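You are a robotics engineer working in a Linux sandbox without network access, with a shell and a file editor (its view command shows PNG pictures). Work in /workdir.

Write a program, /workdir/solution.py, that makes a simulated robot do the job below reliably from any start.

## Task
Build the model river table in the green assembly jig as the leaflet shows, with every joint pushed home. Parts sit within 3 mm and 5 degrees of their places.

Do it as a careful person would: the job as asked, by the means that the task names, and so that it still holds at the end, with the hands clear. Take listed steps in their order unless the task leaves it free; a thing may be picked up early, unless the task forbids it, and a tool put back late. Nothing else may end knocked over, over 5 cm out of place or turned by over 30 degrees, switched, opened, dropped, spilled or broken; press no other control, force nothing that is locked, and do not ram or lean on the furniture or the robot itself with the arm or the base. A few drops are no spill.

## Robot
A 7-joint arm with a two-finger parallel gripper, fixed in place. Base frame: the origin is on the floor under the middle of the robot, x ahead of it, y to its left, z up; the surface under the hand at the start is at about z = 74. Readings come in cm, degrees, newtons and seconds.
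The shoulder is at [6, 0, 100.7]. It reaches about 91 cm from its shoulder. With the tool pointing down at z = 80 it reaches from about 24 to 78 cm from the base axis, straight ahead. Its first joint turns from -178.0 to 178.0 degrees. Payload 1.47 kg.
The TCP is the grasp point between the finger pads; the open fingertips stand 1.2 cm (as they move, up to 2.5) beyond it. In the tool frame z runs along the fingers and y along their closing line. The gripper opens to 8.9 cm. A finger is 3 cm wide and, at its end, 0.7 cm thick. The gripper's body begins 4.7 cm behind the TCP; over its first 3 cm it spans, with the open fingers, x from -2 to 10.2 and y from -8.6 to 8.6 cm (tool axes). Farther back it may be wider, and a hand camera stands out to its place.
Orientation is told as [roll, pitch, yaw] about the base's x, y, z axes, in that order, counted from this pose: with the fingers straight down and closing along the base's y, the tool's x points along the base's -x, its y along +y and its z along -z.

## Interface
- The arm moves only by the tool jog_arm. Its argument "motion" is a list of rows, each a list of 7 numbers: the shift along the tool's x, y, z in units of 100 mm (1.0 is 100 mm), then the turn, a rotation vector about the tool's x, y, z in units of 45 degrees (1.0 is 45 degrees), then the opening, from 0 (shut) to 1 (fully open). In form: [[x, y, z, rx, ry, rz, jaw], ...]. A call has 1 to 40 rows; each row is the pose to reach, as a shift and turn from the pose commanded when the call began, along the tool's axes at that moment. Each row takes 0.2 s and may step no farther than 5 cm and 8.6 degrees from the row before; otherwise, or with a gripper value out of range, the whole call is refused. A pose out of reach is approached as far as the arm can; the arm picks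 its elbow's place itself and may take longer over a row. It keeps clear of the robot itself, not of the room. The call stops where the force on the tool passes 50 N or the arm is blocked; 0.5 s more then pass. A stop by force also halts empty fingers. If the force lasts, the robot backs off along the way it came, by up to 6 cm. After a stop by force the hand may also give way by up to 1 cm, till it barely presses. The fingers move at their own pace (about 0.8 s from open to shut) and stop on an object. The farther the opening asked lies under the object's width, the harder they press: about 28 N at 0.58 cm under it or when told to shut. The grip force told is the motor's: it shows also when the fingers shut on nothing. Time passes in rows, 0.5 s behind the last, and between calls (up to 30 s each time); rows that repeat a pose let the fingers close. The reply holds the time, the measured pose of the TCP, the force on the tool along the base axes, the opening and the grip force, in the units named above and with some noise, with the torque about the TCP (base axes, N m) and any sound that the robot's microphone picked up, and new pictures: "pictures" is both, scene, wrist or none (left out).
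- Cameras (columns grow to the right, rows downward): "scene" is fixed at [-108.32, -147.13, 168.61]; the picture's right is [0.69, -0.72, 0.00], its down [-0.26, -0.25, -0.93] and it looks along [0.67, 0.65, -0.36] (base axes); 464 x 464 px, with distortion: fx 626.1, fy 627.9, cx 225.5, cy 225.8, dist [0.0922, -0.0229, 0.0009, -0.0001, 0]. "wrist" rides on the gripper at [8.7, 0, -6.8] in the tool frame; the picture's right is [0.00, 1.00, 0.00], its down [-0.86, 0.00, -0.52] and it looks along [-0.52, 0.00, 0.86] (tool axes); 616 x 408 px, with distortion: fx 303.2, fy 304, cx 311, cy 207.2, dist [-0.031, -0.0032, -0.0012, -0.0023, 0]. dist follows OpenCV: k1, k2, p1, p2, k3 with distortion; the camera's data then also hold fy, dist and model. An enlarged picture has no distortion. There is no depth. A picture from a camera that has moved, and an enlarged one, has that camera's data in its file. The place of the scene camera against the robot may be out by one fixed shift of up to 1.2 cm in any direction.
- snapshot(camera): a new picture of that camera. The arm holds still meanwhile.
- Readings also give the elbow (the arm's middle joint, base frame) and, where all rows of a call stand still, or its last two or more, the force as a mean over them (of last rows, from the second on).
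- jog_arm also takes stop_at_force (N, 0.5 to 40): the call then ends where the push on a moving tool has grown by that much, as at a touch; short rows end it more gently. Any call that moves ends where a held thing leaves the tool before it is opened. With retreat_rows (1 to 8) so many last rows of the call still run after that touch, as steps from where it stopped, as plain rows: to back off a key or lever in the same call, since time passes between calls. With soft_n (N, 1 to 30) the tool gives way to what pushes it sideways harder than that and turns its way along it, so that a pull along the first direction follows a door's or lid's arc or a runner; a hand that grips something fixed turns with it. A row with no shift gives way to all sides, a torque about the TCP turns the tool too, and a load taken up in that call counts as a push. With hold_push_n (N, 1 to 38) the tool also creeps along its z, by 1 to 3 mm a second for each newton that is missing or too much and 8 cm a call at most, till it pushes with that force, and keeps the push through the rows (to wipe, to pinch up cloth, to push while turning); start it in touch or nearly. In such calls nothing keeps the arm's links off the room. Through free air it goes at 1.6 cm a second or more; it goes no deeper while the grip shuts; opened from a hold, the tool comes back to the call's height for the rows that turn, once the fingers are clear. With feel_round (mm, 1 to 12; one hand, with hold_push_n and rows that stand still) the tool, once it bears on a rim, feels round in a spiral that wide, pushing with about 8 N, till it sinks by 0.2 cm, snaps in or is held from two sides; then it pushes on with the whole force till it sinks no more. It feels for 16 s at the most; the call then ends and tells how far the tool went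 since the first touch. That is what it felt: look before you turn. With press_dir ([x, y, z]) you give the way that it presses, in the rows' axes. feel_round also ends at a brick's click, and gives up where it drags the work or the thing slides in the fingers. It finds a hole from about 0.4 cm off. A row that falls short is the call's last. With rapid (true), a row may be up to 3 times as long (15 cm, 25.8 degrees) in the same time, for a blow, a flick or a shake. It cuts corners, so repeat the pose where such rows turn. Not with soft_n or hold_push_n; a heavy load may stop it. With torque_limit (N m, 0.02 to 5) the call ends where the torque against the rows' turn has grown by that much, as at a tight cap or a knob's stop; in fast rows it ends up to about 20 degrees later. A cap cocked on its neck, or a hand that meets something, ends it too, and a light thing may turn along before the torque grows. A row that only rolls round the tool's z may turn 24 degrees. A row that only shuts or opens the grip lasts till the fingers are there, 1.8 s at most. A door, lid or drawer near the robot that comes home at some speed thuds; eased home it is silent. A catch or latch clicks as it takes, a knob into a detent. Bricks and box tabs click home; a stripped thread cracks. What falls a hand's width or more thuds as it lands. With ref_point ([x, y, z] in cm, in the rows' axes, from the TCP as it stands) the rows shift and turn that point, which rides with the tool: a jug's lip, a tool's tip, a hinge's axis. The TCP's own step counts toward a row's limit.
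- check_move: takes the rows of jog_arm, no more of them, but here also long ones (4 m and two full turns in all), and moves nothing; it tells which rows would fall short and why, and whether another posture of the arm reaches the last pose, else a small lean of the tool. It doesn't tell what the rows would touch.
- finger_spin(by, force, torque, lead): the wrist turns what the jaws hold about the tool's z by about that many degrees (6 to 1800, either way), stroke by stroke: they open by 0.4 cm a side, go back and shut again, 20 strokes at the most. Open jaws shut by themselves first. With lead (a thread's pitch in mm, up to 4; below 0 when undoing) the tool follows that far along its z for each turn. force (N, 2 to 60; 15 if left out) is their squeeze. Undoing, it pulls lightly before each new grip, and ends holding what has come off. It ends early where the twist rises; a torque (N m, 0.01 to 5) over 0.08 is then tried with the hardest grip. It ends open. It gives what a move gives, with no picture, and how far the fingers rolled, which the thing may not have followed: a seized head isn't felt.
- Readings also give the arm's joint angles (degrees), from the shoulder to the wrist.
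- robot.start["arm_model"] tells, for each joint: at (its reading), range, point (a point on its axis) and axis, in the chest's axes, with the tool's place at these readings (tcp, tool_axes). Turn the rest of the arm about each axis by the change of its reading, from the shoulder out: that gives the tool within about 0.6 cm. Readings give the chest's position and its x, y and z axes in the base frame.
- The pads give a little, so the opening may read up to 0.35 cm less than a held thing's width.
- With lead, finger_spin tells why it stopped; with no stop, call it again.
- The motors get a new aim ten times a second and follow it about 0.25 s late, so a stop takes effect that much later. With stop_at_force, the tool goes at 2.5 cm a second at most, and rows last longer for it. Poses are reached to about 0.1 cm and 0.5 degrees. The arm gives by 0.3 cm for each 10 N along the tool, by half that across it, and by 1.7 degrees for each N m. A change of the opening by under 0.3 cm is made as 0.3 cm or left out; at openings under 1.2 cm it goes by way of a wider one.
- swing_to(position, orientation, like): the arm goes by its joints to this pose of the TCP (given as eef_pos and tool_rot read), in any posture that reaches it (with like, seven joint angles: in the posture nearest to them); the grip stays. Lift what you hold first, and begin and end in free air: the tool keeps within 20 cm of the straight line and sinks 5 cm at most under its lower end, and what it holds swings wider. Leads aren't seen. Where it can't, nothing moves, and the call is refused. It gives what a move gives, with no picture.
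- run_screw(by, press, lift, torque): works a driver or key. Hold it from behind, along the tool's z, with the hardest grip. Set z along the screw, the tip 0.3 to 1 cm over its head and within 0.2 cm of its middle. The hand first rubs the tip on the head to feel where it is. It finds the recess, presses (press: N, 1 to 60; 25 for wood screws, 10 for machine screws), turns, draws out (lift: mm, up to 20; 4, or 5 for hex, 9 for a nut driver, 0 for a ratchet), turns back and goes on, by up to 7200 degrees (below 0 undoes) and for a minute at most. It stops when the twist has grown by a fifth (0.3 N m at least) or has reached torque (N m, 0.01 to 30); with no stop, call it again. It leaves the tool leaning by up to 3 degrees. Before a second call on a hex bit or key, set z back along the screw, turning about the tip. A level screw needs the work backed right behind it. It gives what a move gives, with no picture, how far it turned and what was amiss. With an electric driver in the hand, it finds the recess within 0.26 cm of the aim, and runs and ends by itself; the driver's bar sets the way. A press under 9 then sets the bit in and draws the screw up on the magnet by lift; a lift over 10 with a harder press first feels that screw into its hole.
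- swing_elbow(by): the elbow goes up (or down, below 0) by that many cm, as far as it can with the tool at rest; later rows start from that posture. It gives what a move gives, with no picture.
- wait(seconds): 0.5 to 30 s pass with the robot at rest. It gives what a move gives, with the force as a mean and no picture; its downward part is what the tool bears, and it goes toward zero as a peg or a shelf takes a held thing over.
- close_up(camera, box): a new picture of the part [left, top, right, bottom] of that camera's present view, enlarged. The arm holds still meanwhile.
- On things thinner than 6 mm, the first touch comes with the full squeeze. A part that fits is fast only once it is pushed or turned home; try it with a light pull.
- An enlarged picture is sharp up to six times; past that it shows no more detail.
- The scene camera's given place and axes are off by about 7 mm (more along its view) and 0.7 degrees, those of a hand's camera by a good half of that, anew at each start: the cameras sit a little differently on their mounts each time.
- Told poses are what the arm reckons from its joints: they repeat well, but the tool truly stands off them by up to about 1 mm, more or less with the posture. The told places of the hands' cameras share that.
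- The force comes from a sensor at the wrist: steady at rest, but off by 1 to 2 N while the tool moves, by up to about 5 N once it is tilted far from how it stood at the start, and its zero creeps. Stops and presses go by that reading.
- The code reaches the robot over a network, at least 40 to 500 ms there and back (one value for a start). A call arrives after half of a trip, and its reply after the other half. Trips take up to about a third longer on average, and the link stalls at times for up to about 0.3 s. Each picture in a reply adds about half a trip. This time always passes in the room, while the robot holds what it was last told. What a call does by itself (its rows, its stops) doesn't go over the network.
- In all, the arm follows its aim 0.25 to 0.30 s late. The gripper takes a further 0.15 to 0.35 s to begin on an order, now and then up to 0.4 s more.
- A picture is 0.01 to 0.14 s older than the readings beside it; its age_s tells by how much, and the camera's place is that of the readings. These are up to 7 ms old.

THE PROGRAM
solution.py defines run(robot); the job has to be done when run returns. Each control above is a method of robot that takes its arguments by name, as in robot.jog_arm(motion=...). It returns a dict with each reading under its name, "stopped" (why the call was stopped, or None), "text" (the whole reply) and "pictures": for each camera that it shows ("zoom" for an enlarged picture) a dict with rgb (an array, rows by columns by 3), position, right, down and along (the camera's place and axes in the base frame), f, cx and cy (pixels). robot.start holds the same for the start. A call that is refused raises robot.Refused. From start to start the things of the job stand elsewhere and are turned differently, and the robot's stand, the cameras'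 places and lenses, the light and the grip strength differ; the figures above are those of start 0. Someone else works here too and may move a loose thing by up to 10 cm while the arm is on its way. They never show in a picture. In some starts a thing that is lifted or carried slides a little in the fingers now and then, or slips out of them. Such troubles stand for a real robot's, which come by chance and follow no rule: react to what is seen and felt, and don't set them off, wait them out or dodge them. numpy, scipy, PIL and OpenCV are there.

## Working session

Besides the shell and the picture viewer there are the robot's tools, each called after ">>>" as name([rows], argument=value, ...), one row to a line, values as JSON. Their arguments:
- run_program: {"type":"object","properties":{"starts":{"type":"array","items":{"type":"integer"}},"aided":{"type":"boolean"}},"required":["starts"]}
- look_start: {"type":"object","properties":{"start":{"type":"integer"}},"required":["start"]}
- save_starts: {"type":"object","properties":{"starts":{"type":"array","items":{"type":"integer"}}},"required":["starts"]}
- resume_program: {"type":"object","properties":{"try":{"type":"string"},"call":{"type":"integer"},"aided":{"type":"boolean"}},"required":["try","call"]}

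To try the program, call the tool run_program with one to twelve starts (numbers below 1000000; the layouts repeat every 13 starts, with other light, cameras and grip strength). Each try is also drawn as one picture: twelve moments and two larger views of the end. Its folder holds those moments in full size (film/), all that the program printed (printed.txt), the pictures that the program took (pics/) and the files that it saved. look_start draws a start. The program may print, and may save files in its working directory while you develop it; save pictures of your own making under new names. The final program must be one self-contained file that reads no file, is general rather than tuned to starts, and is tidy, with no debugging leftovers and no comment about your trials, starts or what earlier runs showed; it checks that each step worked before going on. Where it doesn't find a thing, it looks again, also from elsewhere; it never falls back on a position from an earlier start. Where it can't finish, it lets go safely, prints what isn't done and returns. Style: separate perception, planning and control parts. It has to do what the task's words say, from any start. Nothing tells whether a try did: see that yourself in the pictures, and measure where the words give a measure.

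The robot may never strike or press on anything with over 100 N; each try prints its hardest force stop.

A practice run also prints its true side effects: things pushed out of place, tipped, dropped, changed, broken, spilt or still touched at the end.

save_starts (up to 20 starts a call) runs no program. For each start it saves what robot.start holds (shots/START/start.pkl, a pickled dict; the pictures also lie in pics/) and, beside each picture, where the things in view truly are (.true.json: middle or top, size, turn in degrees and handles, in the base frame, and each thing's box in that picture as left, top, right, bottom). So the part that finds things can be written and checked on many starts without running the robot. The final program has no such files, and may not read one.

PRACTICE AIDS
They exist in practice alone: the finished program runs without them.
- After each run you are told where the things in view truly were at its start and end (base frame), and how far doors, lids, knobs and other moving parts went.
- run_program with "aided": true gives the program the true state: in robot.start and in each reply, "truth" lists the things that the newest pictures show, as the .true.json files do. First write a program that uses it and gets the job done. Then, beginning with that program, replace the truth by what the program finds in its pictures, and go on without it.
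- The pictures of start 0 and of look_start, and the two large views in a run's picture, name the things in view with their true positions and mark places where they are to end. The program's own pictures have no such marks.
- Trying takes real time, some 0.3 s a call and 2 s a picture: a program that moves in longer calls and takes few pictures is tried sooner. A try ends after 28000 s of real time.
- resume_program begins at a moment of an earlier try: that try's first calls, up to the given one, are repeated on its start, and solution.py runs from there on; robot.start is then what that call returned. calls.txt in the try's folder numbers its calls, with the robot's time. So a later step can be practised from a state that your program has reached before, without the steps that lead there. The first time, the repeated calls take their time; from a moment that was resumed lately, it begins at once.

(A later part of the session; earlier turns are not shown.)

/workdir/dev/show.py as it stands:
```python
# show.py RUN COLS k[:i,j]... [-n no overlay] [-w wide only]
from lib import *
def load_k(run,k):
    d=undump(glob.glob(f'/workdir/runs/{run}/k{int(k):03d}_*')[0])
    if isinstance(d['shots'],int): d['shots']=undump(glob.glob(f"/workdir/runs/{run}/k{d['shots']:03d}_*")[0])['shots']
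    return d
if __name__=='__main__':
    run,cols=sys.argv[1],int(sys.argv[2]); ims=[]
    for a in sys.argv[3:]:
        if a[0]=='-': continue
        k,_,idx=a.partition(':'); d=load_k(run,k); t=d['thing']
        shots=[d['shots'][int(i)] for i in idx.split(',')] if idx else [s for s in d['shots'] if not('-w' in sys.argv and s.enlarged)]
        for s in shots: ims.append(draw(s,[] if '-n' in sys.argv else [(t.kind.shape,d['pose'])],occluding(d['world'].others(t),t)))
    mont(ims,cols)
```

>>> run_program(starts=[31,37,39,40,41,42,43,45,46,47,48,49])

```text
start 31: the program ran to its end; ended at 2524 s after 1535 calls; force stops 0; side effects: none; picture: runs/039_start31/film.png
truly, at the start (base frame, cm): table foot middle [53.7, 10.9, 75.3], turned -124.0 degrees; table leg middle [69.2, 27.2, 80.5], turned -46.0 degrees; tusk wedge middle [76.4, 19.8, 77.4], turned -46.0 degrees; top bearer middle [60.6, 14.1, 75.6], turned 44.0 degrees; walnut top half middle [29.1, 44.6, 74.8], turned 47.0 degrees; table foot middle [84.8, 34.9, 75.3], turned -123.0 degrees; table leg middle [72.7, 23.6, 80.5], turned -46.0 degrees; tusk wedge middle [79.4, 16.7, 77.4], turned -46.0 degrees; top bearer middle [62.9, -0.4, 75.6], turned -119.0 degrees; walnut top half middle [20.7, 70.8, 74.8], turned -141.0 degrees; foot rail middle [42.9, 28.6, 75.0], turned -42.0 degrees; slotted stretcher middle [34.5, 23.0, 75.1], turned 147.0 degrees; resin river middle [30.2, 63.7, 74.8], turned 43.0 degrees
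truly, at the end (base frame, cm): table foot middle [54.6, 31.5, 76.2], turned -45.0 degrees; table leg middle [41.2, 45.0, 81.9], turned -45.0 degrees; tusk wedge middle [40.4, 45.8, 82.1], turned 135.0 degrees; top bearer middle [54.6, 31.5, 87.6], turned 135.0 degrees; walnut top half middle [50.9, 41.3, 88.4], turned -45.0 degrees; table foot middle [41.1, 44.9, 76.2], turned -45.0 degrees; table leg middle [54.6, 31.5, 81.9], turned 135.0 degrees; tusk wedge middle [55.4, 30.7, 82.0], turned 135.0 degrees; top bearer middle [41.1, 45.0, 87.6], turned -45.0 degrees; walnut top half middle [44.8, 35.2, 88.4], turned 135.0 degrees; foot rail middle [47.9, 38.2, 76.4], turned 135.0 degrees; slotted stretcher middle [47.9, 38.3, 81.6], turned 135.0 degrees; resin river middle [47.9, 38.2, 88.4], turned -45.0 degrees
RESULT plan {6: 0.3, 4: 0.36042908696502163}
RESULT DROPPED leg at [52.49 22.3  85.81]
Setback: the leg slipped out of the fingers.
RESULT DROPPED wedge at [69.26 21.41 93.27]
Setback: the wedge slipped out of the fingers.
Setback: the wedge is not held well.
The table is built, and every part was seen in its seat.
cpu 282 MB 446

start 37: the program ran to its end; ended at 2390 s after 1538 calls; force stops 0; side effects: none; picture: runs/039_start37/film.png
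truly, at the start (base frame, cm): table foot middle [36.2, -40.1, 75.3], turned 88.0 degrees; table leg middle [57.3, -19.8, 80.5], turned -90.0 degrees; tusk wedge middle [57.3, -30.1, 77.4], turned -90.0 degrees; top bearer middle [42.6, -23.8, 75.6], turned 124.0 degrees; walnut top half middle [48.3, 25.2, 74.8], turned 0.0 degrees; table foot middle [28.5, -23.2, 75.3], turned 173.0 degrees; table leg middle [57.3, -24.8, 80.5], turned -90.0 degrees; tusk wedge middle [57.3, -34.5, 77.4], turned -90.0 degrees; top bearer middle [49.4, -45.1, 75.6], turned -135.0 degrees; walnut top half middle [48.3, 43.2, 74.8], turned 0.0 degrees; foot rail middle [36.3, 3.0, 75.0], turned -67.0 degrees; slotted stretcher middle [27.1, 13.6, 75.1], turned 96.0 degrees; resin river middle [48.3, 34.7, 74.8], turned 0.0 degrees; leaflet middle [76.7, 3.2, 87.3], turned -90.0 degrees; slotted block middle [57.3, -27.3, 75.0], turned -90.0 degrees
truly, at the end (base frame, cm): table foot middle [50.9, 12.8, 76.2], turned -90.0 degrees; table leg middle [50.9, -6.3, 81.9], turned 90.0 degrees; tusk wedge middle [51.0, -7.4, 82.2], turned 90.0 degrees; top bearer middle [50.8, -6.2, 87.6], turned -90.0 degrees; walnut top half middle [55.1, 3.3, 88.4], turned -90.0 degrees; table foot middle [50.8, -6.3, 76.2], turned 90.0 degrees; table leg middle [50.9, 12.8, 81.9], turned 90.0 degrees; tusk wedge middle [50.9, 13.9, 82.2], turned -90.0 degrees; top bearer middle [50.9, 12.8, 87.6], turned -90.0 degrees; walnut top half middle [46.6, 3.2, 88.4], turned 90.0 degrees; foot rail middle [50.9, 3.2, 76.4], turned 90.0 degrees; slotted stretcher middle [50.9, 3.3, 81.6], turned -90.0 degrees; resin river middle [50.8, 3.2, 88.4], turned 90.0 degrees
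Setback: the fingers missed the foot.
RESULT plan {7: 0.2, 4: 0.5234056635328506}
Setback: the foot rail slipped out of the fingers.
RESULT DROPPED leg at [56.63 -1.54 85.11]
Setback: the leg slipped out of the fingers.
RESULT DROPPED wedge at [ 57.26 -34.21  93.53]
Setback: the wedge slipped out of the fingers.
The table is built, and every part was seen in its seat.
cpu 258 MB 459

start 39: the program ran to its end; ended at 2836 s after 1784 calls; force stops 0; side effects: none; picture: runs/039_start39/film.png
truly, at the start (base frame, cm): table foot middle [35.2, -17.3, 75.3], turned 93.0 degrees; table leg middle [56.9, -20.1, 80.5], turned -76.0 degrees; tusk wedge middle [59.3, -30.1, 77.4], turned -76.0 degrees; top bearer middle [41.6, -30.7, 75.6], turned -89.0 degrees; walnut top half middle [47.2, 23.0, 74.8], turned 1.0 degrees; table foot middle [42.7, -24.8, 75.3], turned -90.0 degrees; table leg middle [58.0, -24.9, 80.5], turned -76.0 degrees; tusk wedge middle [60.3, -34.4, 77.4], turned -76.0 degrees; top bearer middle [34.9, -43.1, 75.6], turned -18.0 degrees; walnut top half middle [58.8, 43.8, 74.8], turned 1.0 degrees; foot rail middle [40.1, -0.2, 75.0], turned -87.0 degrees; slotted stretcher middle [34.3, 2.1, 75.1], turned -90.0 degrees; resin river middle [45.3, 33.1, 74.8], turned 2.0 degrees; slotted block middle [58.6, -27.4, 75.0], turned -76.0 degrees
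truly, at the end (base frame, cm): table foot middle [50.9, -6.3, 76.2], turned -90.0 degrees; table leg middle [50.9, 12.7, 81.9], turned 90.0 degrees; tusk wedge middle [50.9, -7.5, 81.8], turned -90.0 degrees; top bearer middle [50.9, -6.3, 87.6], turned 90.0 degrees; walnut top half middle [55.1, 3.2, 88.4], turned -90.0 degrees; table foot middle [50.9, 12.7, 76.2], turned 90.0 degrees; table leg middle [50.9, -6.3, 81.9], turned 90.0 degrees; tusk wedge middle [50.9, 13.8, 82.1], turned -90.0 degrees; top bearer middle [50.9, 12.7, 87.6], turned 90.0 degrees; walnut top half middle [46.6, 3.1, 88.4], turned 90.0 degrees; foot rail middle [50.9, 3.2, 76.4], turned 90.0 degrees; slotted stretcher middle [50.9, 3.2, 81.6], turned -90.0 degrees; resin river middle [50.9, 3.0, 88.4], turned 90.0 degrees
RESULT plan {6: 0.6, 12: 0.13028297439247383}
Setback: the fingers missed the stretcher.
RESULT DROPPED wedge at [ 54.7  -16.88  94.22]
Setback: the wedge slipped out of the fingers.
Setback: the wedge is not held well.
RESULT DROPPED river at [45.33 33.08 90.37]
Setback: the river slipped out of the fingers.
Setback: the wedge is not in its seat.
Setback: the hand can't get at the wedge.
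Setback: the wedge is nowhere to be seen.
Setback: the wedge is nowhere to be seen.
Setback: the wedge is nowhere to be seen.
Not done: fitting a wedge, fitting a bearer, fitting a bearer, fitting a walnut half, fitting a walnut half, fitting a river
cpu 409 MB 465

start 40: the program ran to its end; ended at 1953 s after 1276 calls; force stops 0; side effects: none; picture: runs/039_start40/film.png
truly, at the start (base frame, cm): table foot middle [36.6, -21.2, 75.3], turned 90.0 degrees; table leg middle [60.1, -23.5, 80.5], turned -109.0 degrees; tusk wedge middle [56.8, -33.3, 77.4], turned -109.0 degrees; top bearer middle [46.5, -25.2, 75.6], turned -7.0 degrees; walnut top half middle [48.9, 20.1, 74.8], turned -2.0 degrees; table foot middle [33.4, -34.2, 75.3], turned 25.0 degrees; table leg middle [58.5, -28.2, 80.5], turned -109.0 degrees; tusk wedge middle [55.4, -37.4, 77.4], turned -109.0 degrees; top bearer middle [36.0, -50.2, 75.6], turned 85.0 degrees; walnut top half middle [48.7, 39.6, 74.8], turned -2.0 degrees; foot rail middle [39.4, 0.9, 75.0], turned -81.0 degrees; slotted stretcher middle [30.1, 1.0, 75.1], turned -100.0 degrees; resin river middle [49.7, 30.3, 74.8], turned 1.0 degrees
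truly, at the end (base frame, cm): table foot middle [50.9, -11.3, 76.2], turned -90.0 degrees; table leg middle [50.8, 7.7, 81.9], turned -90.0 degrees; top bearer middle [50.9, -11.3, 87.6], turned 91.0 degrees; walnut top half middle [55.1, -1.7, 88.4], turned -90.0 degrees; table foot middle [50.8, 7.7, 76.2], turned 90.0 degrees; table leg middle [50.9, -11.3, 81.9], turned -90.0 degrees; tusk wedge middle [50.8, 8.8, 82.3], turned -90.0 degrees; top bearer middle [50.8, 7.7, 87.6], turned -89.0 degrees; walnut top half middle [46.6, -1.8, 88.4], turned 90.0 degrees; foot rail middle [50.8, -1.8, 76.4], turned -90.0 degrees; slotted stretcher middle [50.9, -1.8, 81.6], turned -90.0 degrees; resin river middle [50.9, -2.0, 88.4], turned 90.0 degrees
RESULT plan {6: 0.3, 9: 0.17046944170934755}
RESULT DROPPED wedge at [ 56.03 -29.91  93.79]
Setback: the wedge slipped out of the fingers.
RESULT DROPPED bearer at [ 30.25 -40.62  86.25]
Setback: the bearer slipped out of the fingers.
The table is built, and every part was seen in its seat.
cpu 211 MB 464

start 41: the program ran to its end; ended at 2168 s after 1386 calls; force stops 0; side effects: none; picture: runs/039_start41/film.png
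truly, at the start (base frame, cm): table foot middle [62.1, 23.6, 75.3], turned -55.0 degrees; table leg middle [67.2, 17.9, 80.5], turned -46.0 degrees; tusk wedge middle [74.3, 10.5, 77.4], turned -46.0 degrees; top bearer middle [71.6, 1.2, 75.6], turned -139.0 degrees; walnut top half middle [29.6, 47.8, 74.8], turned 49.0 degrees; table foot middle [56.2, 13.5, 75.3], turned -117.0 degrees; table leg middle [70.7, 14.3, 80.5], turned -46.0 degrees; tusk wedge middle [77.4, 7.4, 77.4], turned -46.0 degrees; top bearer middle [60.7, -2.1, 75.6], turned 20.0 degrees; walnut top half middle [19.2, 67.7, 74.8], turned 51.0 degrees; foot rail middle [40.2, 30.8, 75.0], turned 130.0 degrees; slotted stretcher middle [34.5, 21.5, 75.1], turned -43.0 degrees; resin river middle [26.2, 60.4, 74.8], turned 45.0 degrees
truly, at the end (base frame, cm): table foot middle [41.1, 44.9, 76.2], turned -45.0 degrees; table leg middle [41.1, 44.9, 81.9], turned 135.0 degrees; tusk wedge middle [55.4, 30.7, 82.2], turned 135.0 degrees; top bearer middle [41.1, 44.9, 87.6], turned -45.0 degrees; walnut top half middle [50.9, 41.2, 88.4], turned -45.0 degrees; table foot middle [54.6, 31.5, 76.2], turned -45.0 degrees; table leg middle [54.6, 31.5, 81.9], turned 135.0 degrees; tusk wedge middle [40.3, 45.7, 82.2], turned 135.0 degrees; top bearer middle [54.6, 31.4, 87.6], turned 135.0 degrees; walnut top half middle [44.8, 35.1, 88.4], turned 135.0 degrees; foot rail middle [47.8, 38.2, 76.4], turned 135.0 degrees; slotted stretcher middle [47.8, 38.2, 81.6], turned -45.0 degrees; resin river middle [47.9, 38.1, 88.4], turned -45.0 degrees
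RESULT plan {7: 0.1, 2: 0.5661935279282022}
RESULT DROPPED foot rail at [42.34 32.74 81.16]
Setback: the foot rail slipped out of the fingers.
RESULT DROPPED wedge at [75.81  7.13 84.97]
Setback: the wedge slipped out of the fingers.
The table is built, and every part was seen in its seat.
cpu 208 MB 456

start 42: the program ran to its end; ended at 2457 s after 1662 calls; force stops 0; side effects: none; picture: runs/039_start42/film.png
truly, at the start (base frame, cm): table foot middle [59.3, 19.5, 75.3], turned -41.0 degrees; table leg middle [67.5, 18.6, 80.5], turned -42.0 degrees; tusk wedge middle [75.2, 11.7, 77.4], turned -42.0 degrees; top bearer middle [70.7, -1.4, 75.6], turned 32.0 degrees; walnut top half middle [33.5, 41.2, 74.8], turned -135.0 degrees; table foot middle [31.4, 17.8, 75.3], turned 83.0 degrees; table leg middle [71.2, 15.2, 80.5], turned -42.0 degrees; tusk wedge middle [78.5, 8.8, 77.4], turned -42.0 degrees; top bearer middle [85.3, 1.2, 75.6], turned 125.0 degrees; walnut top half middle [19.0, 60.7, 74.8], turned 46.0 degrees; foot rail middle [43.6, 20.0, 75.0], turned 135.0 degrees; slotted stretcher middle [47.0, 4.0, 75.1], turned 146.0 degrees; resin river middle [27.0, 52.4, 74.8], turned 49.0 degrees; slotted block middle [73.1, 13.6, 75.0], turned -42.0 degrees
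truly, at the end (base frame, cm): table foot middle [41.1, 37.9, 76.2], turned 135.0 degrees; table leg middle [41.1, 37.9, 81.9], turned 135.0 degrees; tusk wedge middle [40.3, 38.7, 82.1], turned -45.0 degrees; top bearer middle [54.5, 24.4, 87.6], turned 135.0 degrees; walnut top half middle [50.9, 34.1, 88.4], turned -45.0 degrees; table foot middle [54.6, 24.4, 76.2], turned 135.0 degrees; table leg middle [54.5, 24.4, 81.9], turned 135.0 degrees; tusk wedge middle [55.3, 23.6, 82.4], turned 135.0 degrees; top bearer middle [41.1, 37.8, 87.6], turned -45.0 degrees; walnut top half middle [44.8, 28.1, 88.4], turned 135.0 degrees; foot rail middle [47.8, 31.1, 76.4], turned 135.0 degrees; slotted stretcher middle [47.8, 31.1, 81.6], turned 135.0 degrees; resin river middle [47.9, 31.0, 88.4], turned -45.0 degrees
RESULT plan {7: 0.2, 8: 0.0986949640686261}
Setback: the wedge slipped out of the fingers.
RESULT DROPPED wedge at [53.57  4.88 89.84]
Setback: the wedge slipped out of the fingers.
RESULT DROPPED bearer at [65.44 -1.26 78.66]
Setback: the bearer slipped out of the fingers.
The table is built, and every part was seen in its seat.
cpu 278 MB 478

start 43: the program ran to its end; ended at 1609 s after 1117 calls; force stops 0; side effects: none; picture: runs/039_start43/film.png
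truly, at the start (base frame, cm): table foot middle [56.3, 17.3, 75.3], turned -58.0 degrees; table leg middle [66.7, 26.0, 80.5], turned -43.0 degrees; tusk wedge middle [74.2, 19.0, 77.4], turned -43.0 degrees; top bearer middle [60.3, 40.5, 75.6], turned -126.0 degrees; walnut top half middle [30.3, 55.2, 74.8], turned 46.0 degrees; table foot middle [62.9, 10.7, 75.3], turned -17.0 degrees; table leg middle [70.3, 22.6, 80.5], turned -43.0 degrees; tusk wedge middle [77.4, 16.0, 77.4], turned -43.0 degrees; top bearer middle [82.7, 4.8, 75.6], turned -174.0 degrees; walnut top half middle [27.2, 81.4, 74.8], turned -128.0 degrees; foot rail middle [35.4, 28.0, 75.0], turned -47.0 degrees; slotted stretcher middle [31.9, 25.3, 75.1], turned -44.0 degrees; resin river middle [21.7, 60.3, 74.8], turned 43.0 degrees
truly, at the end (base frame, cm): table foot middle [54.6, 31.4, 76.2], turned -45.0 degrees; table leg middle [41.1, 45.0, 81.9], turned 135.0 degrees; tusk wedge middle [60.3, 25.1, 74.3], turned 37.0 degrees; top bearer middle [36.0, 52.5, 75.6], turned -36.0 degrees; walnut top half middle [30.3, 55.2, 74.8], turned 46.0 degrees; table foot middle [41.1, 44.9, 76.2], turned 135.0 degrees; table leg middle [54.6, 31.4, 81.9], turned 135.0 degrees; tusk wedge middle [55.4, 30.5, 82.3], turned 135.0 degrees; top bearer middle [82.7, 4.8, 75.6], turned -174.0 degrees; walnut top half middle [27.2, 81.4, 74.8], turned -128.0 degrees; foot rail middle [47.8, 38.2, 76.4], turned -45.0 degrees; slotted stretcher middle [47.8, 38.1, 81.6], turned -45.0 degrees; resin river middle [21.7, 60.3, 74.8], turned 43.0 degrees
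RESULT plan {6: 0.6, 8: 0.20077759482887403}
RESULT DROPPED wedge at [63.01 25.8  94.  ]
Setback: the wedge slipped out of the fingers.
Setback: the wedge is not held well.
Setback: the wedge is not held well.
Setback: the wedge is not held well.
Setback: the wedge is not held well.
Setback: the wedge is not held well.
Setback: the wedge is not held well.
Setback: the wedge slipped out of the fingers.
Not done: fitting a wedge, fitting a bearer, fitting a bearer, fitting a walnut half, fitting a walnut half, fitting a river
cpu 166 MB 351

start 45: the program ran to its end; ended at 2452 s after 1257 calls; force stops 0; side effects: none; picture: runs/039_start45/film.png
truly, at the start (base frame, cm): table foot middle [44.8, 23.1, 75.3], turned -61.0 degrees; table leg middle [62.3, 29.4, 80.5], turned -36.0 degrees; tusk wedge middle [70.7, 23.4, 77.4], turned -36.0 degrees; top bearer middle [49.2, 5.6, 75.6], turned -35.0 degrees; walnut top half middle [18.2, 48.5, 74.8], turned 43.0 degrees; table foot middle [52.5, 21.7, 75.3], turned -41.0 degrees; table leg middle [66.4, 26.5, 80.5], turned -36.0 degrees; tusk wedge middle [74.2, 20.9, 77.4], turned -36.0 degrees; top bearer middle [56.9, 0.5, 75.6], turned 125.0 degrees; walnut top half middle [5.5, 66.6, 74.8], turned 43.0 degrees; foot rail middle [30.2, 32.6, 75.0], turned -38.0 degrees; slotted stretcher middle [29.4, 22.3, 75.1], turned 143.0 degrees; resin river middle [10.2, 58.1, 74.8], turned 45.0 degrees
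truly, at the end (base frame, cm): table foot middle [44.0, 35.0, 76.2], turned -45.0 degrees; table leg middle [30.4, 48.5, 81.9], turned 135.0 degrees; tusk wedge middle [44.8, 34.2, 82.4], turned 135.0 degrees; top bearer middle [49.2, 5.6, 75.6], turned -35.0 degrees; walnut top half middle [18.2, 48.5, 74.8], turned 43.0 degrees; table foot middle [30.5, 48.5, 76.2], turned 135.0 degrees; table leg middle [44.0, 35.0, 81.9], turned -45.0 degrees; tusk wedge middle [44.4, 53.3, 74.3], turned 19.0 degrees; top bearer middle [56.9, 0.5, 75.6], turned 125.0 degrees; walnut top half middle [5.5, 66.6, 74.8], turned 43.0 degrees; foot rail middle [37.2, 41.7, 76.4], turned 135.0 degrees; slotted stretcher middle [37.2, 41.7, 81.6], turned -45.0 degrees; resin river middle [10.2, 58.1, 74.8], turned 45.0 degrees
Setback: the fingers missed the foot.
RESULT plan {7: 0.6, 4: 0.06810114014866064}
RESULT DROPPED leg at [62.28 29.53 84.32]
Setback: the leg slipped out of the fingers.
Setback: the hand can't get at the leg.
Setback: the hand can't get at the wedge.
Setback: the hand can't get at the wedge.
RESULT DROPPED wedge at [46.46 49.34 93.53]
Setback: the wedge slipped out of the fingers.
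Setback: the fingers missed the wedge.
Setback: the wedge is not held well.
Setback: the hand can't get at the wedge.
Not done: fitting a wedge, fitting a bearer, fitting a bearer, fitting a walnut half, fitting a walnut half, fitting a river
cpu 306 MB 367

start 46: the program ran to its end; ended at 3037 s after 2018 calls; force stops 0; side effects: none; picture: runs/039_start46/film.png
truly, at the start (base frame, cm): table foot middle [47.2, -27.0, 75.3], turned -14.0 degrees; table leg middle [59.9, -28.5, 80.5], turned -90.0 degrees; tusk wedge middle [59.9, -38.8, 77.4], turned -90.0 degrees; top bearer middle [47.3, -53.8, 75.6], turned 86.0 degrees; walnut top half middle [46.9, 13.1, 74.8], turned 176.0 degrees; table foot middle [43.7, -38.8, 75.3], turned 94.0 degrees; table leg middle [59.9, -33.5, 80.5], turned -90.0 degrees; tusk wedge middle [59.9, -43.2, 77.4], turned -90.0 degrees; top bearer middle [42.2, -45.9, 75.6], turned -80.0 degrees; walnut top half middle [49.0, 33.6, 74.8], turned 5.0 degrees; foot rail middle [39.7, -9.0, 75.0], turned -89.0 degrees; slotted stretcher middle [30.3, -16.6, 75.1], turned 95.0 degrees; resin river middle [45.7, 23.1, 74.8], turned -6.0 degrees; leaflet middle [77.8, 2.9, 87.3], turned -90.0 degrees
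truly, at the end (base frame, cm): table foot middle [50.8, -16.3, 76.2], turned -90.0 degrees; table leg middle [50.8, 2.7, 81.9], turned -90.0 degrees; tusk wedge middle [50.7, -17.5, 82.3], turned 90.0 degrees; top bearer middle [50.8, 2.7, 87.6], turned 90.0 degrees; walnut top half middle [55.0, -6.8, 88.4], turned -90.0 degrees; table foot middle [50.8, 2.7, 76.2], turned -90.0 degrees; table leg middle [50.8, -16.3, 81.9], turned 90.0 degrees; tusk wedge middle [50.8, 3.9, 82.2], turned -90.0 degrees; top bearer middle [50.8, -16.3, 87.6], turned -90.0 degrees; walnut top half middle [46.5, -6.8, 88.4], turned 90.0 degrees; foot rail middle [50.7, -6.8, 76.4], turned -90.0 degrees; slotted stretcher middle [50.8, -6.8, 81.6], turned 90.0 degrees; resin river middle [50.8, -6.9, 88.4], turned -90.0 degrees
RESULT plan {7: 0.6, 3: 0.13839519394601407}
Setback: the foot slipped out of the fingers.
Setback: the leg has shifted in the fingers.
Setback: the foot is not in its seat.
Setback: the foot is not where it was.
RESULT DROPPED leg at [ 59.65 -31.97  84.68]
Setback: the leg does not go into its joint.
Setback: the leg is not where it was.
RESULT DROPPED wedge at [ 62.36 -13.16  96.2 ]
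Setback: the wedge slipped out of the fingers.
Setback: the fingers missed the bearer.
The table is built, and every part was seen in its seat.
cpu 369 MB 476

start 47: the program ran to its end; ended at 2399 s after 1343 calls; force stops 0; side effects: trestle beam on the floor; picture: runs/039_start47/film.png
truly, at the start (base frame, cm): table foot middle [68.3, 11.7, 75.3], turned -31.0 degrees; table leg middle [57.1, 39.5, 80.5], turned -47.0 degrees; tusk wedge middle [64.2, 32.0, 77.4], turned -47.0 degrees; top bearer middle [41.0, 13.2, 75.6], turned -47.0 degrees; walnut top half middle [13.0, 61.8, 74.8], turned 45.0 degrees; table foot middle [44.9, 33.4, 75.3], turned -15.0 degrees; table leg middle [60.5, 35.9, 80.5], turned -47.0 degrees; tusk wedge middle [67.2, 28.8, 77.4], turned -47.0 degrees; top bearer middle [57.6, 14.7, 75.6], turned 151.0 degrees; walnut top half middle [-1.0, 74.8, 74.8], turned 51.0 degrees; foot rail middle [24.1, 34.5, 75.0], turned 139.0 degrees; slotted stretcher middle [21.0, 29.3, 75.1], turned -44.0 degrees; resin river middle [7.4, 68.5, 74.8], turned 47.0 degrees; slotted block middle [62.3, 34.0, 75.0], turned -47.0 degrees; leaflet middle [46.9, 67.8, 87.3], turned -43.0 degrees
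truly, at the end (base frame, cm): table foot middle [23.4, 55.5, 76.2], turned 135.0 degrees; table leg middle [23.4, 55.6, 81.9], turned -45.0 degrees; tusk wedge middle [64.2, 32.0, 77.4], turned -47.0 degrees; top bearer middle [41.0, 13.2, 75.6], turned -47.0 degrees; walnut top half middle [13.0, 61.8, 74.8], turned 45.0 degrees; table foot middle [36.9, 42.0, 76.2], turned 135.0 degrees; table leg middle [36.9, 42.0, 81.9], turned -45.0 degrees; tusk wedge middle [67.2, 28.8, 77.4], turned -47.0 degrees; top bearer middle [57.6, 14.7, 75.6], turned 151.0 degrees; walnut top half middle [-1.0, 74.8, 74.8], turned 51.0 degrees; foot rail middle [30.1, 48.8, 76.4], turned -45.0 degrees; slotted stretcher middle [16.8, 25.1, 4.1], turned -150.0 degrees; resin river middle [7.4, 68.5, 74.8], turned 47.0 degrees
RESULT plan {7: 0.1, 5: 0.21084849227169983}
RESULT DROPPED stretcher at [18.45 26.33 82.53]
Setback: the stretcher slipped out of the fingers.
Setback: the stretcher is nowhere to be seen.
Setback: the stretcher is nowhere to be seen.
Setback: the stretcher is nowhere to be seen.
Setback: the stretcher is nowhere to be seen.
Not done: fitting a stretcher, fitting a wedge, fitting a wedge, fitting a bearer, fitting a bearer, fitting a walnut half, fitting a walnut half, fitting a river
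cpu 457 MB 388

start 48: the program ran to its end; ended at 2300 s after 1546 calls; force stops 0; side effects: trestle river was dropped, not set down; picture: runs/039_start48/film.png
truly, at the start (base frame, cm): table foot middle [48.3, -16.4, 75.3], turned 81.0 degrees; table leg middle [59.6, -23.2, 80.5], turned -90.0 degrees; tusk wedge middle [59.7, -33.5, 77.4], turned -90.0 degrees; top bearer middle [41.1, -23.5, 75.6], turned -96.0 degrees; walnut top half middle [48.3, 25.1, 74.8], turned 0.0 degrees; table foot middle [63.3, 1.4, 75.3], turned 35.0 degrees; table leg middle [59.6, -28.2, 80.5], turned -90.0 degrees; tusk wedge middle [59.7, -37.9, 77.4], turned -90.0 degrees; top bearer middle [32.4, -40.7, 75.6], turned 151.0 degrees; walnut top half middle [50.1, 46.9, 74.8], turned 0.0 degrees; foot rail middle [40.8, 6.8, 75.0], turned -97.0 degrees; slotted stretcher middle [33.5, 3.7, 75.1], turned -97.0 degrees; resin river middle [50.7, 34.2, 74.8], turned 5.0 degrees
truly, at the end (base frame, cm): table foot middle [50.8, -6.3, 76.2], turned 90.0 degrees; table leg middle [50.8, 12.7, 81.9], turned 90.0 degrees; tusk wedge middle [50.8, -7.6, 82.1], turned 90.0 degrees; top bearer middle [50.8, -6.3, 87.6], turned -91.0 degrees; walnut top half middle [55.1, 3.0, 88.4], turned -90.0 degrees; table foot middle [50.9, 12.7, 76.2], turned 90.0 degrees; table leg middle [50.8, -6.3, 81.9], turned 90.0 degrees; tusk wedge middle [50.8, 13.9, 82.1], turned -90.0 degrees; top bearer middle [50.8, 12.6, 87.6], turned -91.0 degrees; walnut top half middle [46.6, 3.2, 88.4], turned 90.0 degrees; foot rail middle [50.9, 3.2, 76.4], turned 90.0 degrees; slotted stretcher middle [50.8, 3.2, 81.6], turned 90.0 degrees; resin river middle [61.6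, 30.5, 74.8], turned -74.0 degrees
RESULT plan {7: 0.6, 12: 0.3941273788104503}
RESULT DROPPED wedge at [61.94 -5.39 94.62]
Setback: the wedge slipped out of the fingers.
Setback: the fingers missed the bearer.
RESULT DROPPED river at [53.01 24.43 96.22]
Setback: the river slipped out of the fingers.
Setback: the river slipped out of the fingers.
Setback: the river is not held well.
Setback: the river is not held well.
Setback: the river is not held well.
Not done: fitting a river
cpu 302 MB 467

start 49: the program ran to its end; ended at 2666 s after 1775 calls; force stops 0; side effects: none; picture: runs/039_start49/film.png
truly, at the start (base frame, cm): table foot middle [51.4, 16.3, 75.3], turned 153.0 degrees; table leg middle [63.0, 17.6, 80.5], turned -45.0 degrees; tusk wedge middle [70.4, 10.4, 77.4], turned -45.0 degrees; top bearer middle [83.8, 3.5, 75.6], turned 120.0 degrees; walnut top half middle [28.5, 44.7, 74.8], turned 47.0 degrees; table foot middle [59.4, -3.3, 75.3], turned -27.0 degrees; table leg middle [66.6, 14.1, 80.5], turned -45.0 degrees; tusk wedge middle [73.5, 7.3, 77.4], turned -45.0 degrees; top bearer middle [86.4, 24.6, 75.6], turned 47.0 degrees; walnut top half middle [12.3, 65.4, 74.8], turned -133.0 degrees; foot rail middle [35.5, 26.3, 75.0], turned -45.0 degrees; slotted stretcher middle [37.3, 13.9, 75.1], turned -57.0 degrees; resin river middle [26.0, 59.4, 74.8], turned 38.0 degrees; slotted block middle [68.4, 12.3, 75.0], turned -45.0 degrees
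truly, at the end (base frame, cm): table foot middle [51.0, 27.9, 76.2], turned -45.0 degrees; table leg middle [37.5, 41.4, 81.9], turned 135.0 degrees; tusk wedge middle [51.8, 27.1, 82.1], turned 135.0 degrees; top bearer middle [51.0, 28.0, 87.6], turned -45.0 degrees; walnut top half middle [47.3, 37.7, 88.4], turned -45.0 degrees; table foot middle [37.6, 41.4, 76.2], turned 135.0 degrees; table leg middle [51.0, 27.9, 81.9], turned 135.0 degrees; tusk wedge middle [36.7, 42.2, 82.2], turned -45.0 degrees; top bearer middle [37.5, 41.4, 87.6], turned 135.0 degrees; walnut top half middle [41.2, 31.7, 88.4], turned 135.0 degrees; foot rail middle [44.3, 34.7, 76.4], turned -45.0 degrees; slotted stretcher middle [44.3, 34.7, 81.6], turned -45.0 degrees; resin river middle [44.3, 34.7, 88.4], turned -45.0 degrees
RESULT plan {7: 0.2, 11: 0.49870813245794837}
RESULT DROPPED wedge at [73.44  7.33 93.38]
Setback: the wedge slipped out of the fingers.
Setback: the wedge can't be brought to where it can be taken.
Setback: the wedge is not held well.
RESULT DROPPED walnut half at [27.01 56.29 92.04]
Setback: the walnut half slipped out of the fingers.
Setback: the river slipped out of the fingers.
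The table is built, and every part was seen in its seat.
cpu 318 MB 495
```

```bash
cd /workdir; awk '/DROPPED wedge/{p=1} p' runs/039_start43/log.txt | grep -v '^loose\|inspect' | cut -c1-170 | head -90
```

```text
RESULT DROPPED wedge at [63.01 25.8  94.  ]
Setback: the wedge slipped out of the fingers.
[c482]
[k37] search wedge 6 [np.float32(0.86)] [0.79 0.76 0.37 0.33 0.19 0.18 0.14 0.27]
[k38] found [  60.78   23.49   74.29  -12.85  120.87 -120.86] [-0. -1. -0.] 0.7 0.54
[c534]
[c567]
==== relocate wedge t 742.8
[k45] sight wedge [ 0.01 -0.07  0.01  0.   -0.97 -0.01] 0.95 0.87
clasp 7.23 2.53 [-0.15  0.65 -0.74] [-0.   -2.76  4.83]
at grip wedge 7.23 2.53 True [ 0.01 -0.03  0.   -0.01 -0.1   0.02] 0.76 0.55 [ 0.03  0.01 -0.02 -0.06 -0.26  0.02]
shut 1.6 1.53 28.2 [1.5, -0.3, -0.7]
[k46] hold [-0.11 -0.04  0.16  0.07 -0.26 -0.1 ] 0.81 0.55
Setback: the wedge is not held well.
[c588]
[k47] search wedge 6 [np.float32(0.84)] [0.84 0.84 0.84 0.84 0.83 0.83 0.83 0.6 ]
[k48] found [  60.77   23.5    74.3   -14.72  119.84 -119.84] [ 0. -1. -0.] 0.69 0.6
[c633]
==== relocate wedge t 850.5
[k49] sight wedge [-0.08 -0.05  0.02  0.    0.01  0.01] 0.93 0.87
clasp 7.23 2.53 [-0.16  0.65 -0.74] [-0.   -2.76  4.83]
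at grip wedge 7.23 2.53 True [ 0.01 -0.03  0.01  0.11 -0.   -0.01] 0.76 0.56 [ 0.04 -0.01 -0.02 -0.1  -0.09  0.03]
shut 1.6 1.53 27.7 [1.5, -0.2, -0.2]
[k50] hold [-0.13 -0.03  0.22  0.03 -1.04  0.18] 0.86 0.19
Setback: the wedge is not held well.
[c654]
[k51] search wedge 6 [np.float32(0.84)] [0.85 0.84 0.84 0.84 0.84 0.84 0.84 0.6 ]
[k52] found [  60.81   23.49   74.31  -15.47  119.42 -119.41] [ 0. -1. -0.] 0.64 0.51
[c701]
==== step 6 wedge t 960.1
doubt wedge [ 0.01  0.04  0.   -0.1  -0.2  -4.44] 0.82 0.31
[k53] sight wedge [-0.1   0.11  0.04  0.13  0.49 -0.56] 0.77 0.32
at grip wedge 1.6 2.3 True [ 0.05  0.01 -0.   -0.11 -0.12  0.12] 0.5 0.32 [ 0.   -0.01  0.08  0.61  0.11 -0.86]
shut 0.72 0.7 27.8 [-0.1, -1.1, -0.3]
[k54] hold [-0.09 -0.03 -0.07  0.07 -0.29  0.02] 0.91 0.82
[k55] hold [ 0.    0.01  0.   -0.04 -0.   -0.01] 0.92 0.92
trim [0.07 0.07 0.02]
wedge over -0.08 0 [  10.58   -0.03    8.21   -5.45    0.61 -179.86] [0.7, 0.1, -0.2]
wedge down True [  10.57   -0.04    5.23   -5.61    0.61 -179.86] [0.7, 0.0, -0.1]
doubt wedge [ 0.04  0.05  0.46 -0.34 -0.63 -0.41] 0.61 0.34 26.2 [0.03 0.04 0.03 0.93 0.86 1.11]
pressed 0.46 -0.39 [0.5, -0.4, -0.3]
[c795]
[c828]
==== relocate wedge t 1139.4
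[k65] sight wedge [-0.13 -0.05  0.02  0.01  0.64  0.  ] 0.94 0.86
clasp 7.63 2.53 [-0.18  0.72 -0.67] [ 0.   -2.69  5.08]
at grip wedge 7.63 2.53 True [0.04 0.01 0.05 0.01 0.   0.08] 0.68 0.5 [ 0.03 -0.01 -0.03 -0.04 -0.23  0.02]
shut 1.6 1.53 27.7 [1.9, 0.5, -0.1]
[k66] hold [-0.2  -0.02  0.48  0.04 -4.1  -0.07] 0.91 0.18
Setback: the wedge is not held well.
[c850]
[k67] search wedge 6 [np.float32(0.84)] [0.84 0.84 0.84 0.83 0.83 0.82 0.8  0.61]
[k68] found [60.91 23.44 74.3  89.44 11.82 11.81] [-0.  1. -0.] 0.71 0.57
[c895]
==== relocate wedge t 1253.4
[k69] sight wedge [ 0.12  0.05  0.   -0.   -0.1   0.01] 0.95 0.88
clasp 7.63 2.53 [-0.19  0.72 -0.67] [-0.    2.69  5.08]
at grip wedge 7.63 2.53 True [-0.01  0.02  0.    0.03 -0.2  -0.03] 0.69 0.54 [-0.07  0.   -0.01  0.04  0.34  0.04]
shut 1.6 1.53 28.1 [1.8, 0.4, -0.1]
[k70] hold [-0.19 -0.02  0.46  0.1  -4.1  -0.41] 0.91 0.18
Setback: the wedge is not held well.
[c916]
[k71] search wedge 6 [np.float32(0.85)] [0.83 0.8  0.8  0.8  0.6  0.6  0.56 0.41]
[k72] found [60.97 23.49 74.27 89.36 12.57 12.55] [-0.  1. -0.] 0.63 0.41
[c960]
==== relocate wedge t 1355.1
[k73] sight wedge [ 0.06  0.08  0.01 -0.    0.24  0.01] 0.95 0.85
clasp 7.63 2.53 [-0.21  0.71 -0.67] [-0.    2.69  5.08]
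at grip wedge 7.63 2.53 True [-0.02 -0.03 -0.02  0.04  0.1  -0.04] 0.71 0.53 [-0.04 -0.   -0.04  0.08  0.12  0.02]
shut 1.6 1.53 27.9 [1.5, 0.6, -0.1]
[k74] hold [-0.26 -0.04  0.47  0.01 -4.15  0.35] 0.91 0.18
Setback: the wedge is not held well.
[c981]
[k75] search wedge 6 [np.float32(0.84)] [0.83 0.82 0.82 0.81 0.81 0.8  0.6  0.56]
[k76] found [  61.06   23.55   74.33  -12.96  117.92 -117.2 ] [-0.05 -1.    0.  ] 0.76 0.54
[c1025]
==== relocate wedge t 1458.4
[k77] sight wedge [ 0.04 -0.   -0.01 -0.08 -0.18 -3.1 ] 0.81 0.6
clasp 7.9 2.53 [-0.21  0.76 -0.62] [-0.   -2.63  5.25]
at grip wedge 7.9 2.53 True [-0.   -0.03  0.02 -0.06  0.1   0.21] 0.67 0.47 [ 0.02  0.09 -0.03  0.14 -0.67 -0.  ]
shut 1.6 1.53 28.1 [1.6, 0.5, -0.1]
[k78] hold [-0.26 -0.03  0.24  0.04 -0.51  0.06] 0.91 0.18
Setback: the wedge is not held well.
[c1049]
[k79] search wedge 6 [np.float32(0.84)] [0.84 0.84 0.84 0.83 0.83 0.83 0.82 0.63]
[k80] found [61.07 23.5  74.28 89.39 12.28 12.29] [ 0.  1. -0.] 0.63 0.39
[c1092]
==== relocate wedge t 1568.4
[k81] sight wedge [ 0.06  0.07  0.03 -0.    0.55 -0.  ] 0.94 0.82
clasp 34.0 6.6 [-0.  0. -1.] [-0.   2.1  2.6]
```

```bash
cd /workdir/dev; python3 show.py 039_start43 4 46:0,1 66:0,1 78:0,1 65:0,1; for s in 31 37 39 40 41 42 45 46 48 49; do echo "== $s"; awk '/DROPPED wedge|wedge slipped/{p=1} /step 8 bearer/{p=0} p' ../runs/039_start$s/log.txt | grep -E '^clasp|^shut|\] hold|^Setback|^====|^spot' | sed -e 's/ \+/ /g' -e 's/\[k[0-9]*\] //' -e 's/^shut \([^ ]*\) .*/shut \1/' -e 's/ t [0-9.]*$//' | awk '/==== step/{print; q=1; next} /====/{q=0} !q || /Setback/' | cut -c1-75 | tr '\n' '|' | cut -c1-1100; echo; done
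```

```text
== 31
Setback: the wedge slipped out of the fingers.|==== step 6 wedge|==== relocate wedge|clasp 33.8 6.6 [ 0.18 -0.14 -0.97] [-2.25 -0.18 2.6 ]|shut 5.21|hold [-0.76 0.01 0.57 -0.06 4.1 0.31] 0.93 0.29|Setback: the wedge is not held well.|==== relocate wedge|clasp 33.8 6.6 [ 0.17 -0.14 -0.97] [-2.25 -0.21 2.6 ]|shut 5.21|hold [-0.12 0.03 -0.05 -0.03 -0.06 0.11] 0.59 0.47|spot [ 64.72 19.76 74.5 45.07 77.4 -48.2 ]|hold [-0. 0.03 0. -0.03 -0.01 0.04] 0.68 0.56|==== relocate wedge|clasp 4.23 2.1 [-0.34 0.58 -0.74] [-2.35 -0. 4.97]|shut 0.73|hold [ 0. 0. 0. -0. -0. 0.01] 0.98 0.97|spot [ 46. 12.5 74. 0. 0. -59.66]|hold [-0. -0.01 0. 0.02 -0. -0.1 ] 0.96 0.93|==== step 7 wedge|

== 37
Setback: the wedge slipped out of the fingers.|==== step 7 wedge|

== 39
Setback: the wedge slipped out of the fingers.|==== relocate wedge|clasp 7.2 3.15 [-0.07 0.74 -0.67] [0.03 2.68 3.8 ]|shut 1.4|hold [-0.11 -0.01 0.22 0.03 -0.65 -0. ] 0.87 0.74|Setback: the wedge is not held well.|==== relocate wedge|clasp 7.2 3.15 [-0.1 0.74 -0.67] [0.01 2.69 3.78]|shut 1.43|hold [ 0.03 0. 0.14 -0.01 0.02 0.06] 0.65 0.53|spot [ 33.5 -17.5 74. 0. 0. 101.87]|hold [ 0. 0.01 -0. -0.01 -0. -0.02] 0.66 0.55|==== step 6 wedge|==== step 7 wedge|

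== 40
Setback: the wedge slipped out of the fingers.|==== relocate wedge|clasp 7.2 3.15 [ 0.26 0.7 -0.67] [-0. -2.69 3.78]|shut 1.4|hold [ 0.03 0.02 0.02 -0.03 0.03 0.04] 0.73 0.6|spot [ 33.5 -22.48 74. 0. 0. -65.27]|hold [-0.09 -0. 0.19 -0.03 -0.51 0.23] 0.73 0.51|==== step 6 wedge|==== step 7 wedge|

== 41
Setback: the wedge slipped out of the fingers.|==== relocate wedge|clasp 4.23 2.1 [ 0.45 -0.5 -0.74] [-2.35 0. 5. ]|shut 0.73|hold [-0.01 0. -0.01 -0. -0. 0.02] 1.0 1.0|spot [ 48.5 12.5 74. 0. 0. 162.08]|hold [-0. 0. -0. -0. -0. 0.] 1.0 1.0|==== step 7 wedge|

== 42
Setback: the wedge slipped out of the fingers.|==== step 6 wedge|==== drag wedge [7.79 4.5 ] [ 0.5 0. -0.87]|==== drag wedge [5.48 2.44] [ 0.5 0. -0.87]|==== drag wedge [5.48 2.44] [ 0.5 0. -0.87]|==== relocate wedge|clasp 35.47 3.15 [ 0.23 0.29 -0.93] [0.01 2.68 0.99]|shut 1.24|hold [ 0.02 -0.01 0. 0.06 0.01 -0.39] 0.91 0.79|spot [ 60.46 4.96 74.35 12.12 121.27 121.27]|hold [ 0.01 -0. -0. 0.03 0.01 -0.2 ] 0.93 0.84|==== relocate wedge|clasp 7.2 3.15 [-0.15 -0.73 -0.67] [-0. 2.69 3.78]|shut 1.4|hold [-0.01 0.01 0. -0.02 -0. 0.06] 0.71 0.57|spot [ 53.47 5.01 74. -0. -0. -161.58]|hold [-0.09 0.01 0.12 -0.02 -0.23 0.05] 0.69 0.46|==== step 7 wedge|Setback: the wedge slipped out of the fingers.|==== relocate wedge|clasp 10.8 4.95 [-0.59 0.45 -0.67] [ 0.7 -2.69 3.56]|shut 1.4|hold [ 0.01 0.01 0.01 -0.02 0.01 0.04] 0.62 0.5|spot [53.47 5.01 74. 0. 0. 7.32]|hold [-0.02 0.02 0.06 -0.02 -0.01 -0.1 ] 0.67 0.52|==== step 7 wedge|

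== 45
Setback: the wedge slipped out of the fingers.|==== relocate wedge|clasp 10.83 4.33 [ 0.54 -0.4 -0.74] [-0.54 -2.76 4.65]|shut 0.0|Setback: the fingers missed the wedge.|==== relocate wedge|clasp 34.0 3.15 [ 0. 0. -1.] [-0. -2.36 2.6 ]|shut 1.51|hold [-0.29 0.01 0.52 0.06 -2.6 -0.16] 0.97 0.86|Setback: the wedge is not held well.|==== drag wedge [ 1.99 -0.21] [ 0. 0. -1.]|Setback: the hand can't get at the wedge.|

== 46
Setback: the wedge slipped out of the fingers.|==== step 7 wedge|

== 48
Setback: the wedge slipped out of the fingers.|==== relocate wedge|clasp 4.23 2.1 [-0.01 0.67 -0.74] [-2.35 0. 4.97]|shut 0.7|hold [-0. -0.02 0. 0.03 -0. -0.09] 0.99 0.99|spot [ 66. 10.01 74. 0. 0. -88.71]|hold [-0. -0. 0. -0. -0. 0.02] 0.98 0.93|==== step 7 wedge|

== 49
Setback: the wedge slipped out of the fingers.|==== relocate wedge|Setback: the wedge can't be brought to where it can be taken.|==== drag wedge [4.7 6.47] [ 0.26 -0. -0.97]|==== relocate wedge|clasp 36.13 6.6 [ 0.32 -0.42 -0.85] [ 0.33 -2.58 2.6 ]|shut 5.2|hold [-0.08 -0.01 0.34 -0.02 -1.68 0.18] 0.87 0.59|Setback: the wedge is not held well.|==== relocate wedge|clasp 36.13 6.6 [ 0.31 -0.43 -0.85] [ 0.33 -2.58 2.6 ]|shut 5.2|hold [ 0.03 0.01 0.02 0. 0.01 -0.09] 0.71 0.62|spot [ 70.89 -1.05 74.35 -78.97 -51.36 51.36]|hold [-0. 0.01 0. -0.01 -0.01 -0.05] 0.73 0.62|==== relocate wedge|clasp 7.2 3.15 [ 0.68 -0.3 -0.67] [ 0. -2.69 3.78]|shut 1.4|hold [ 0.04 -0.01 0.02 0.01 0.03 0.06] 0.65 0.57|spot [63.51 -5. 74. 0. 0. 6.04]|hold [ 0.01 -0. 0.01 -0. 0.01 0.05] 0.69 0.59|==== step 7 wedge|
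```

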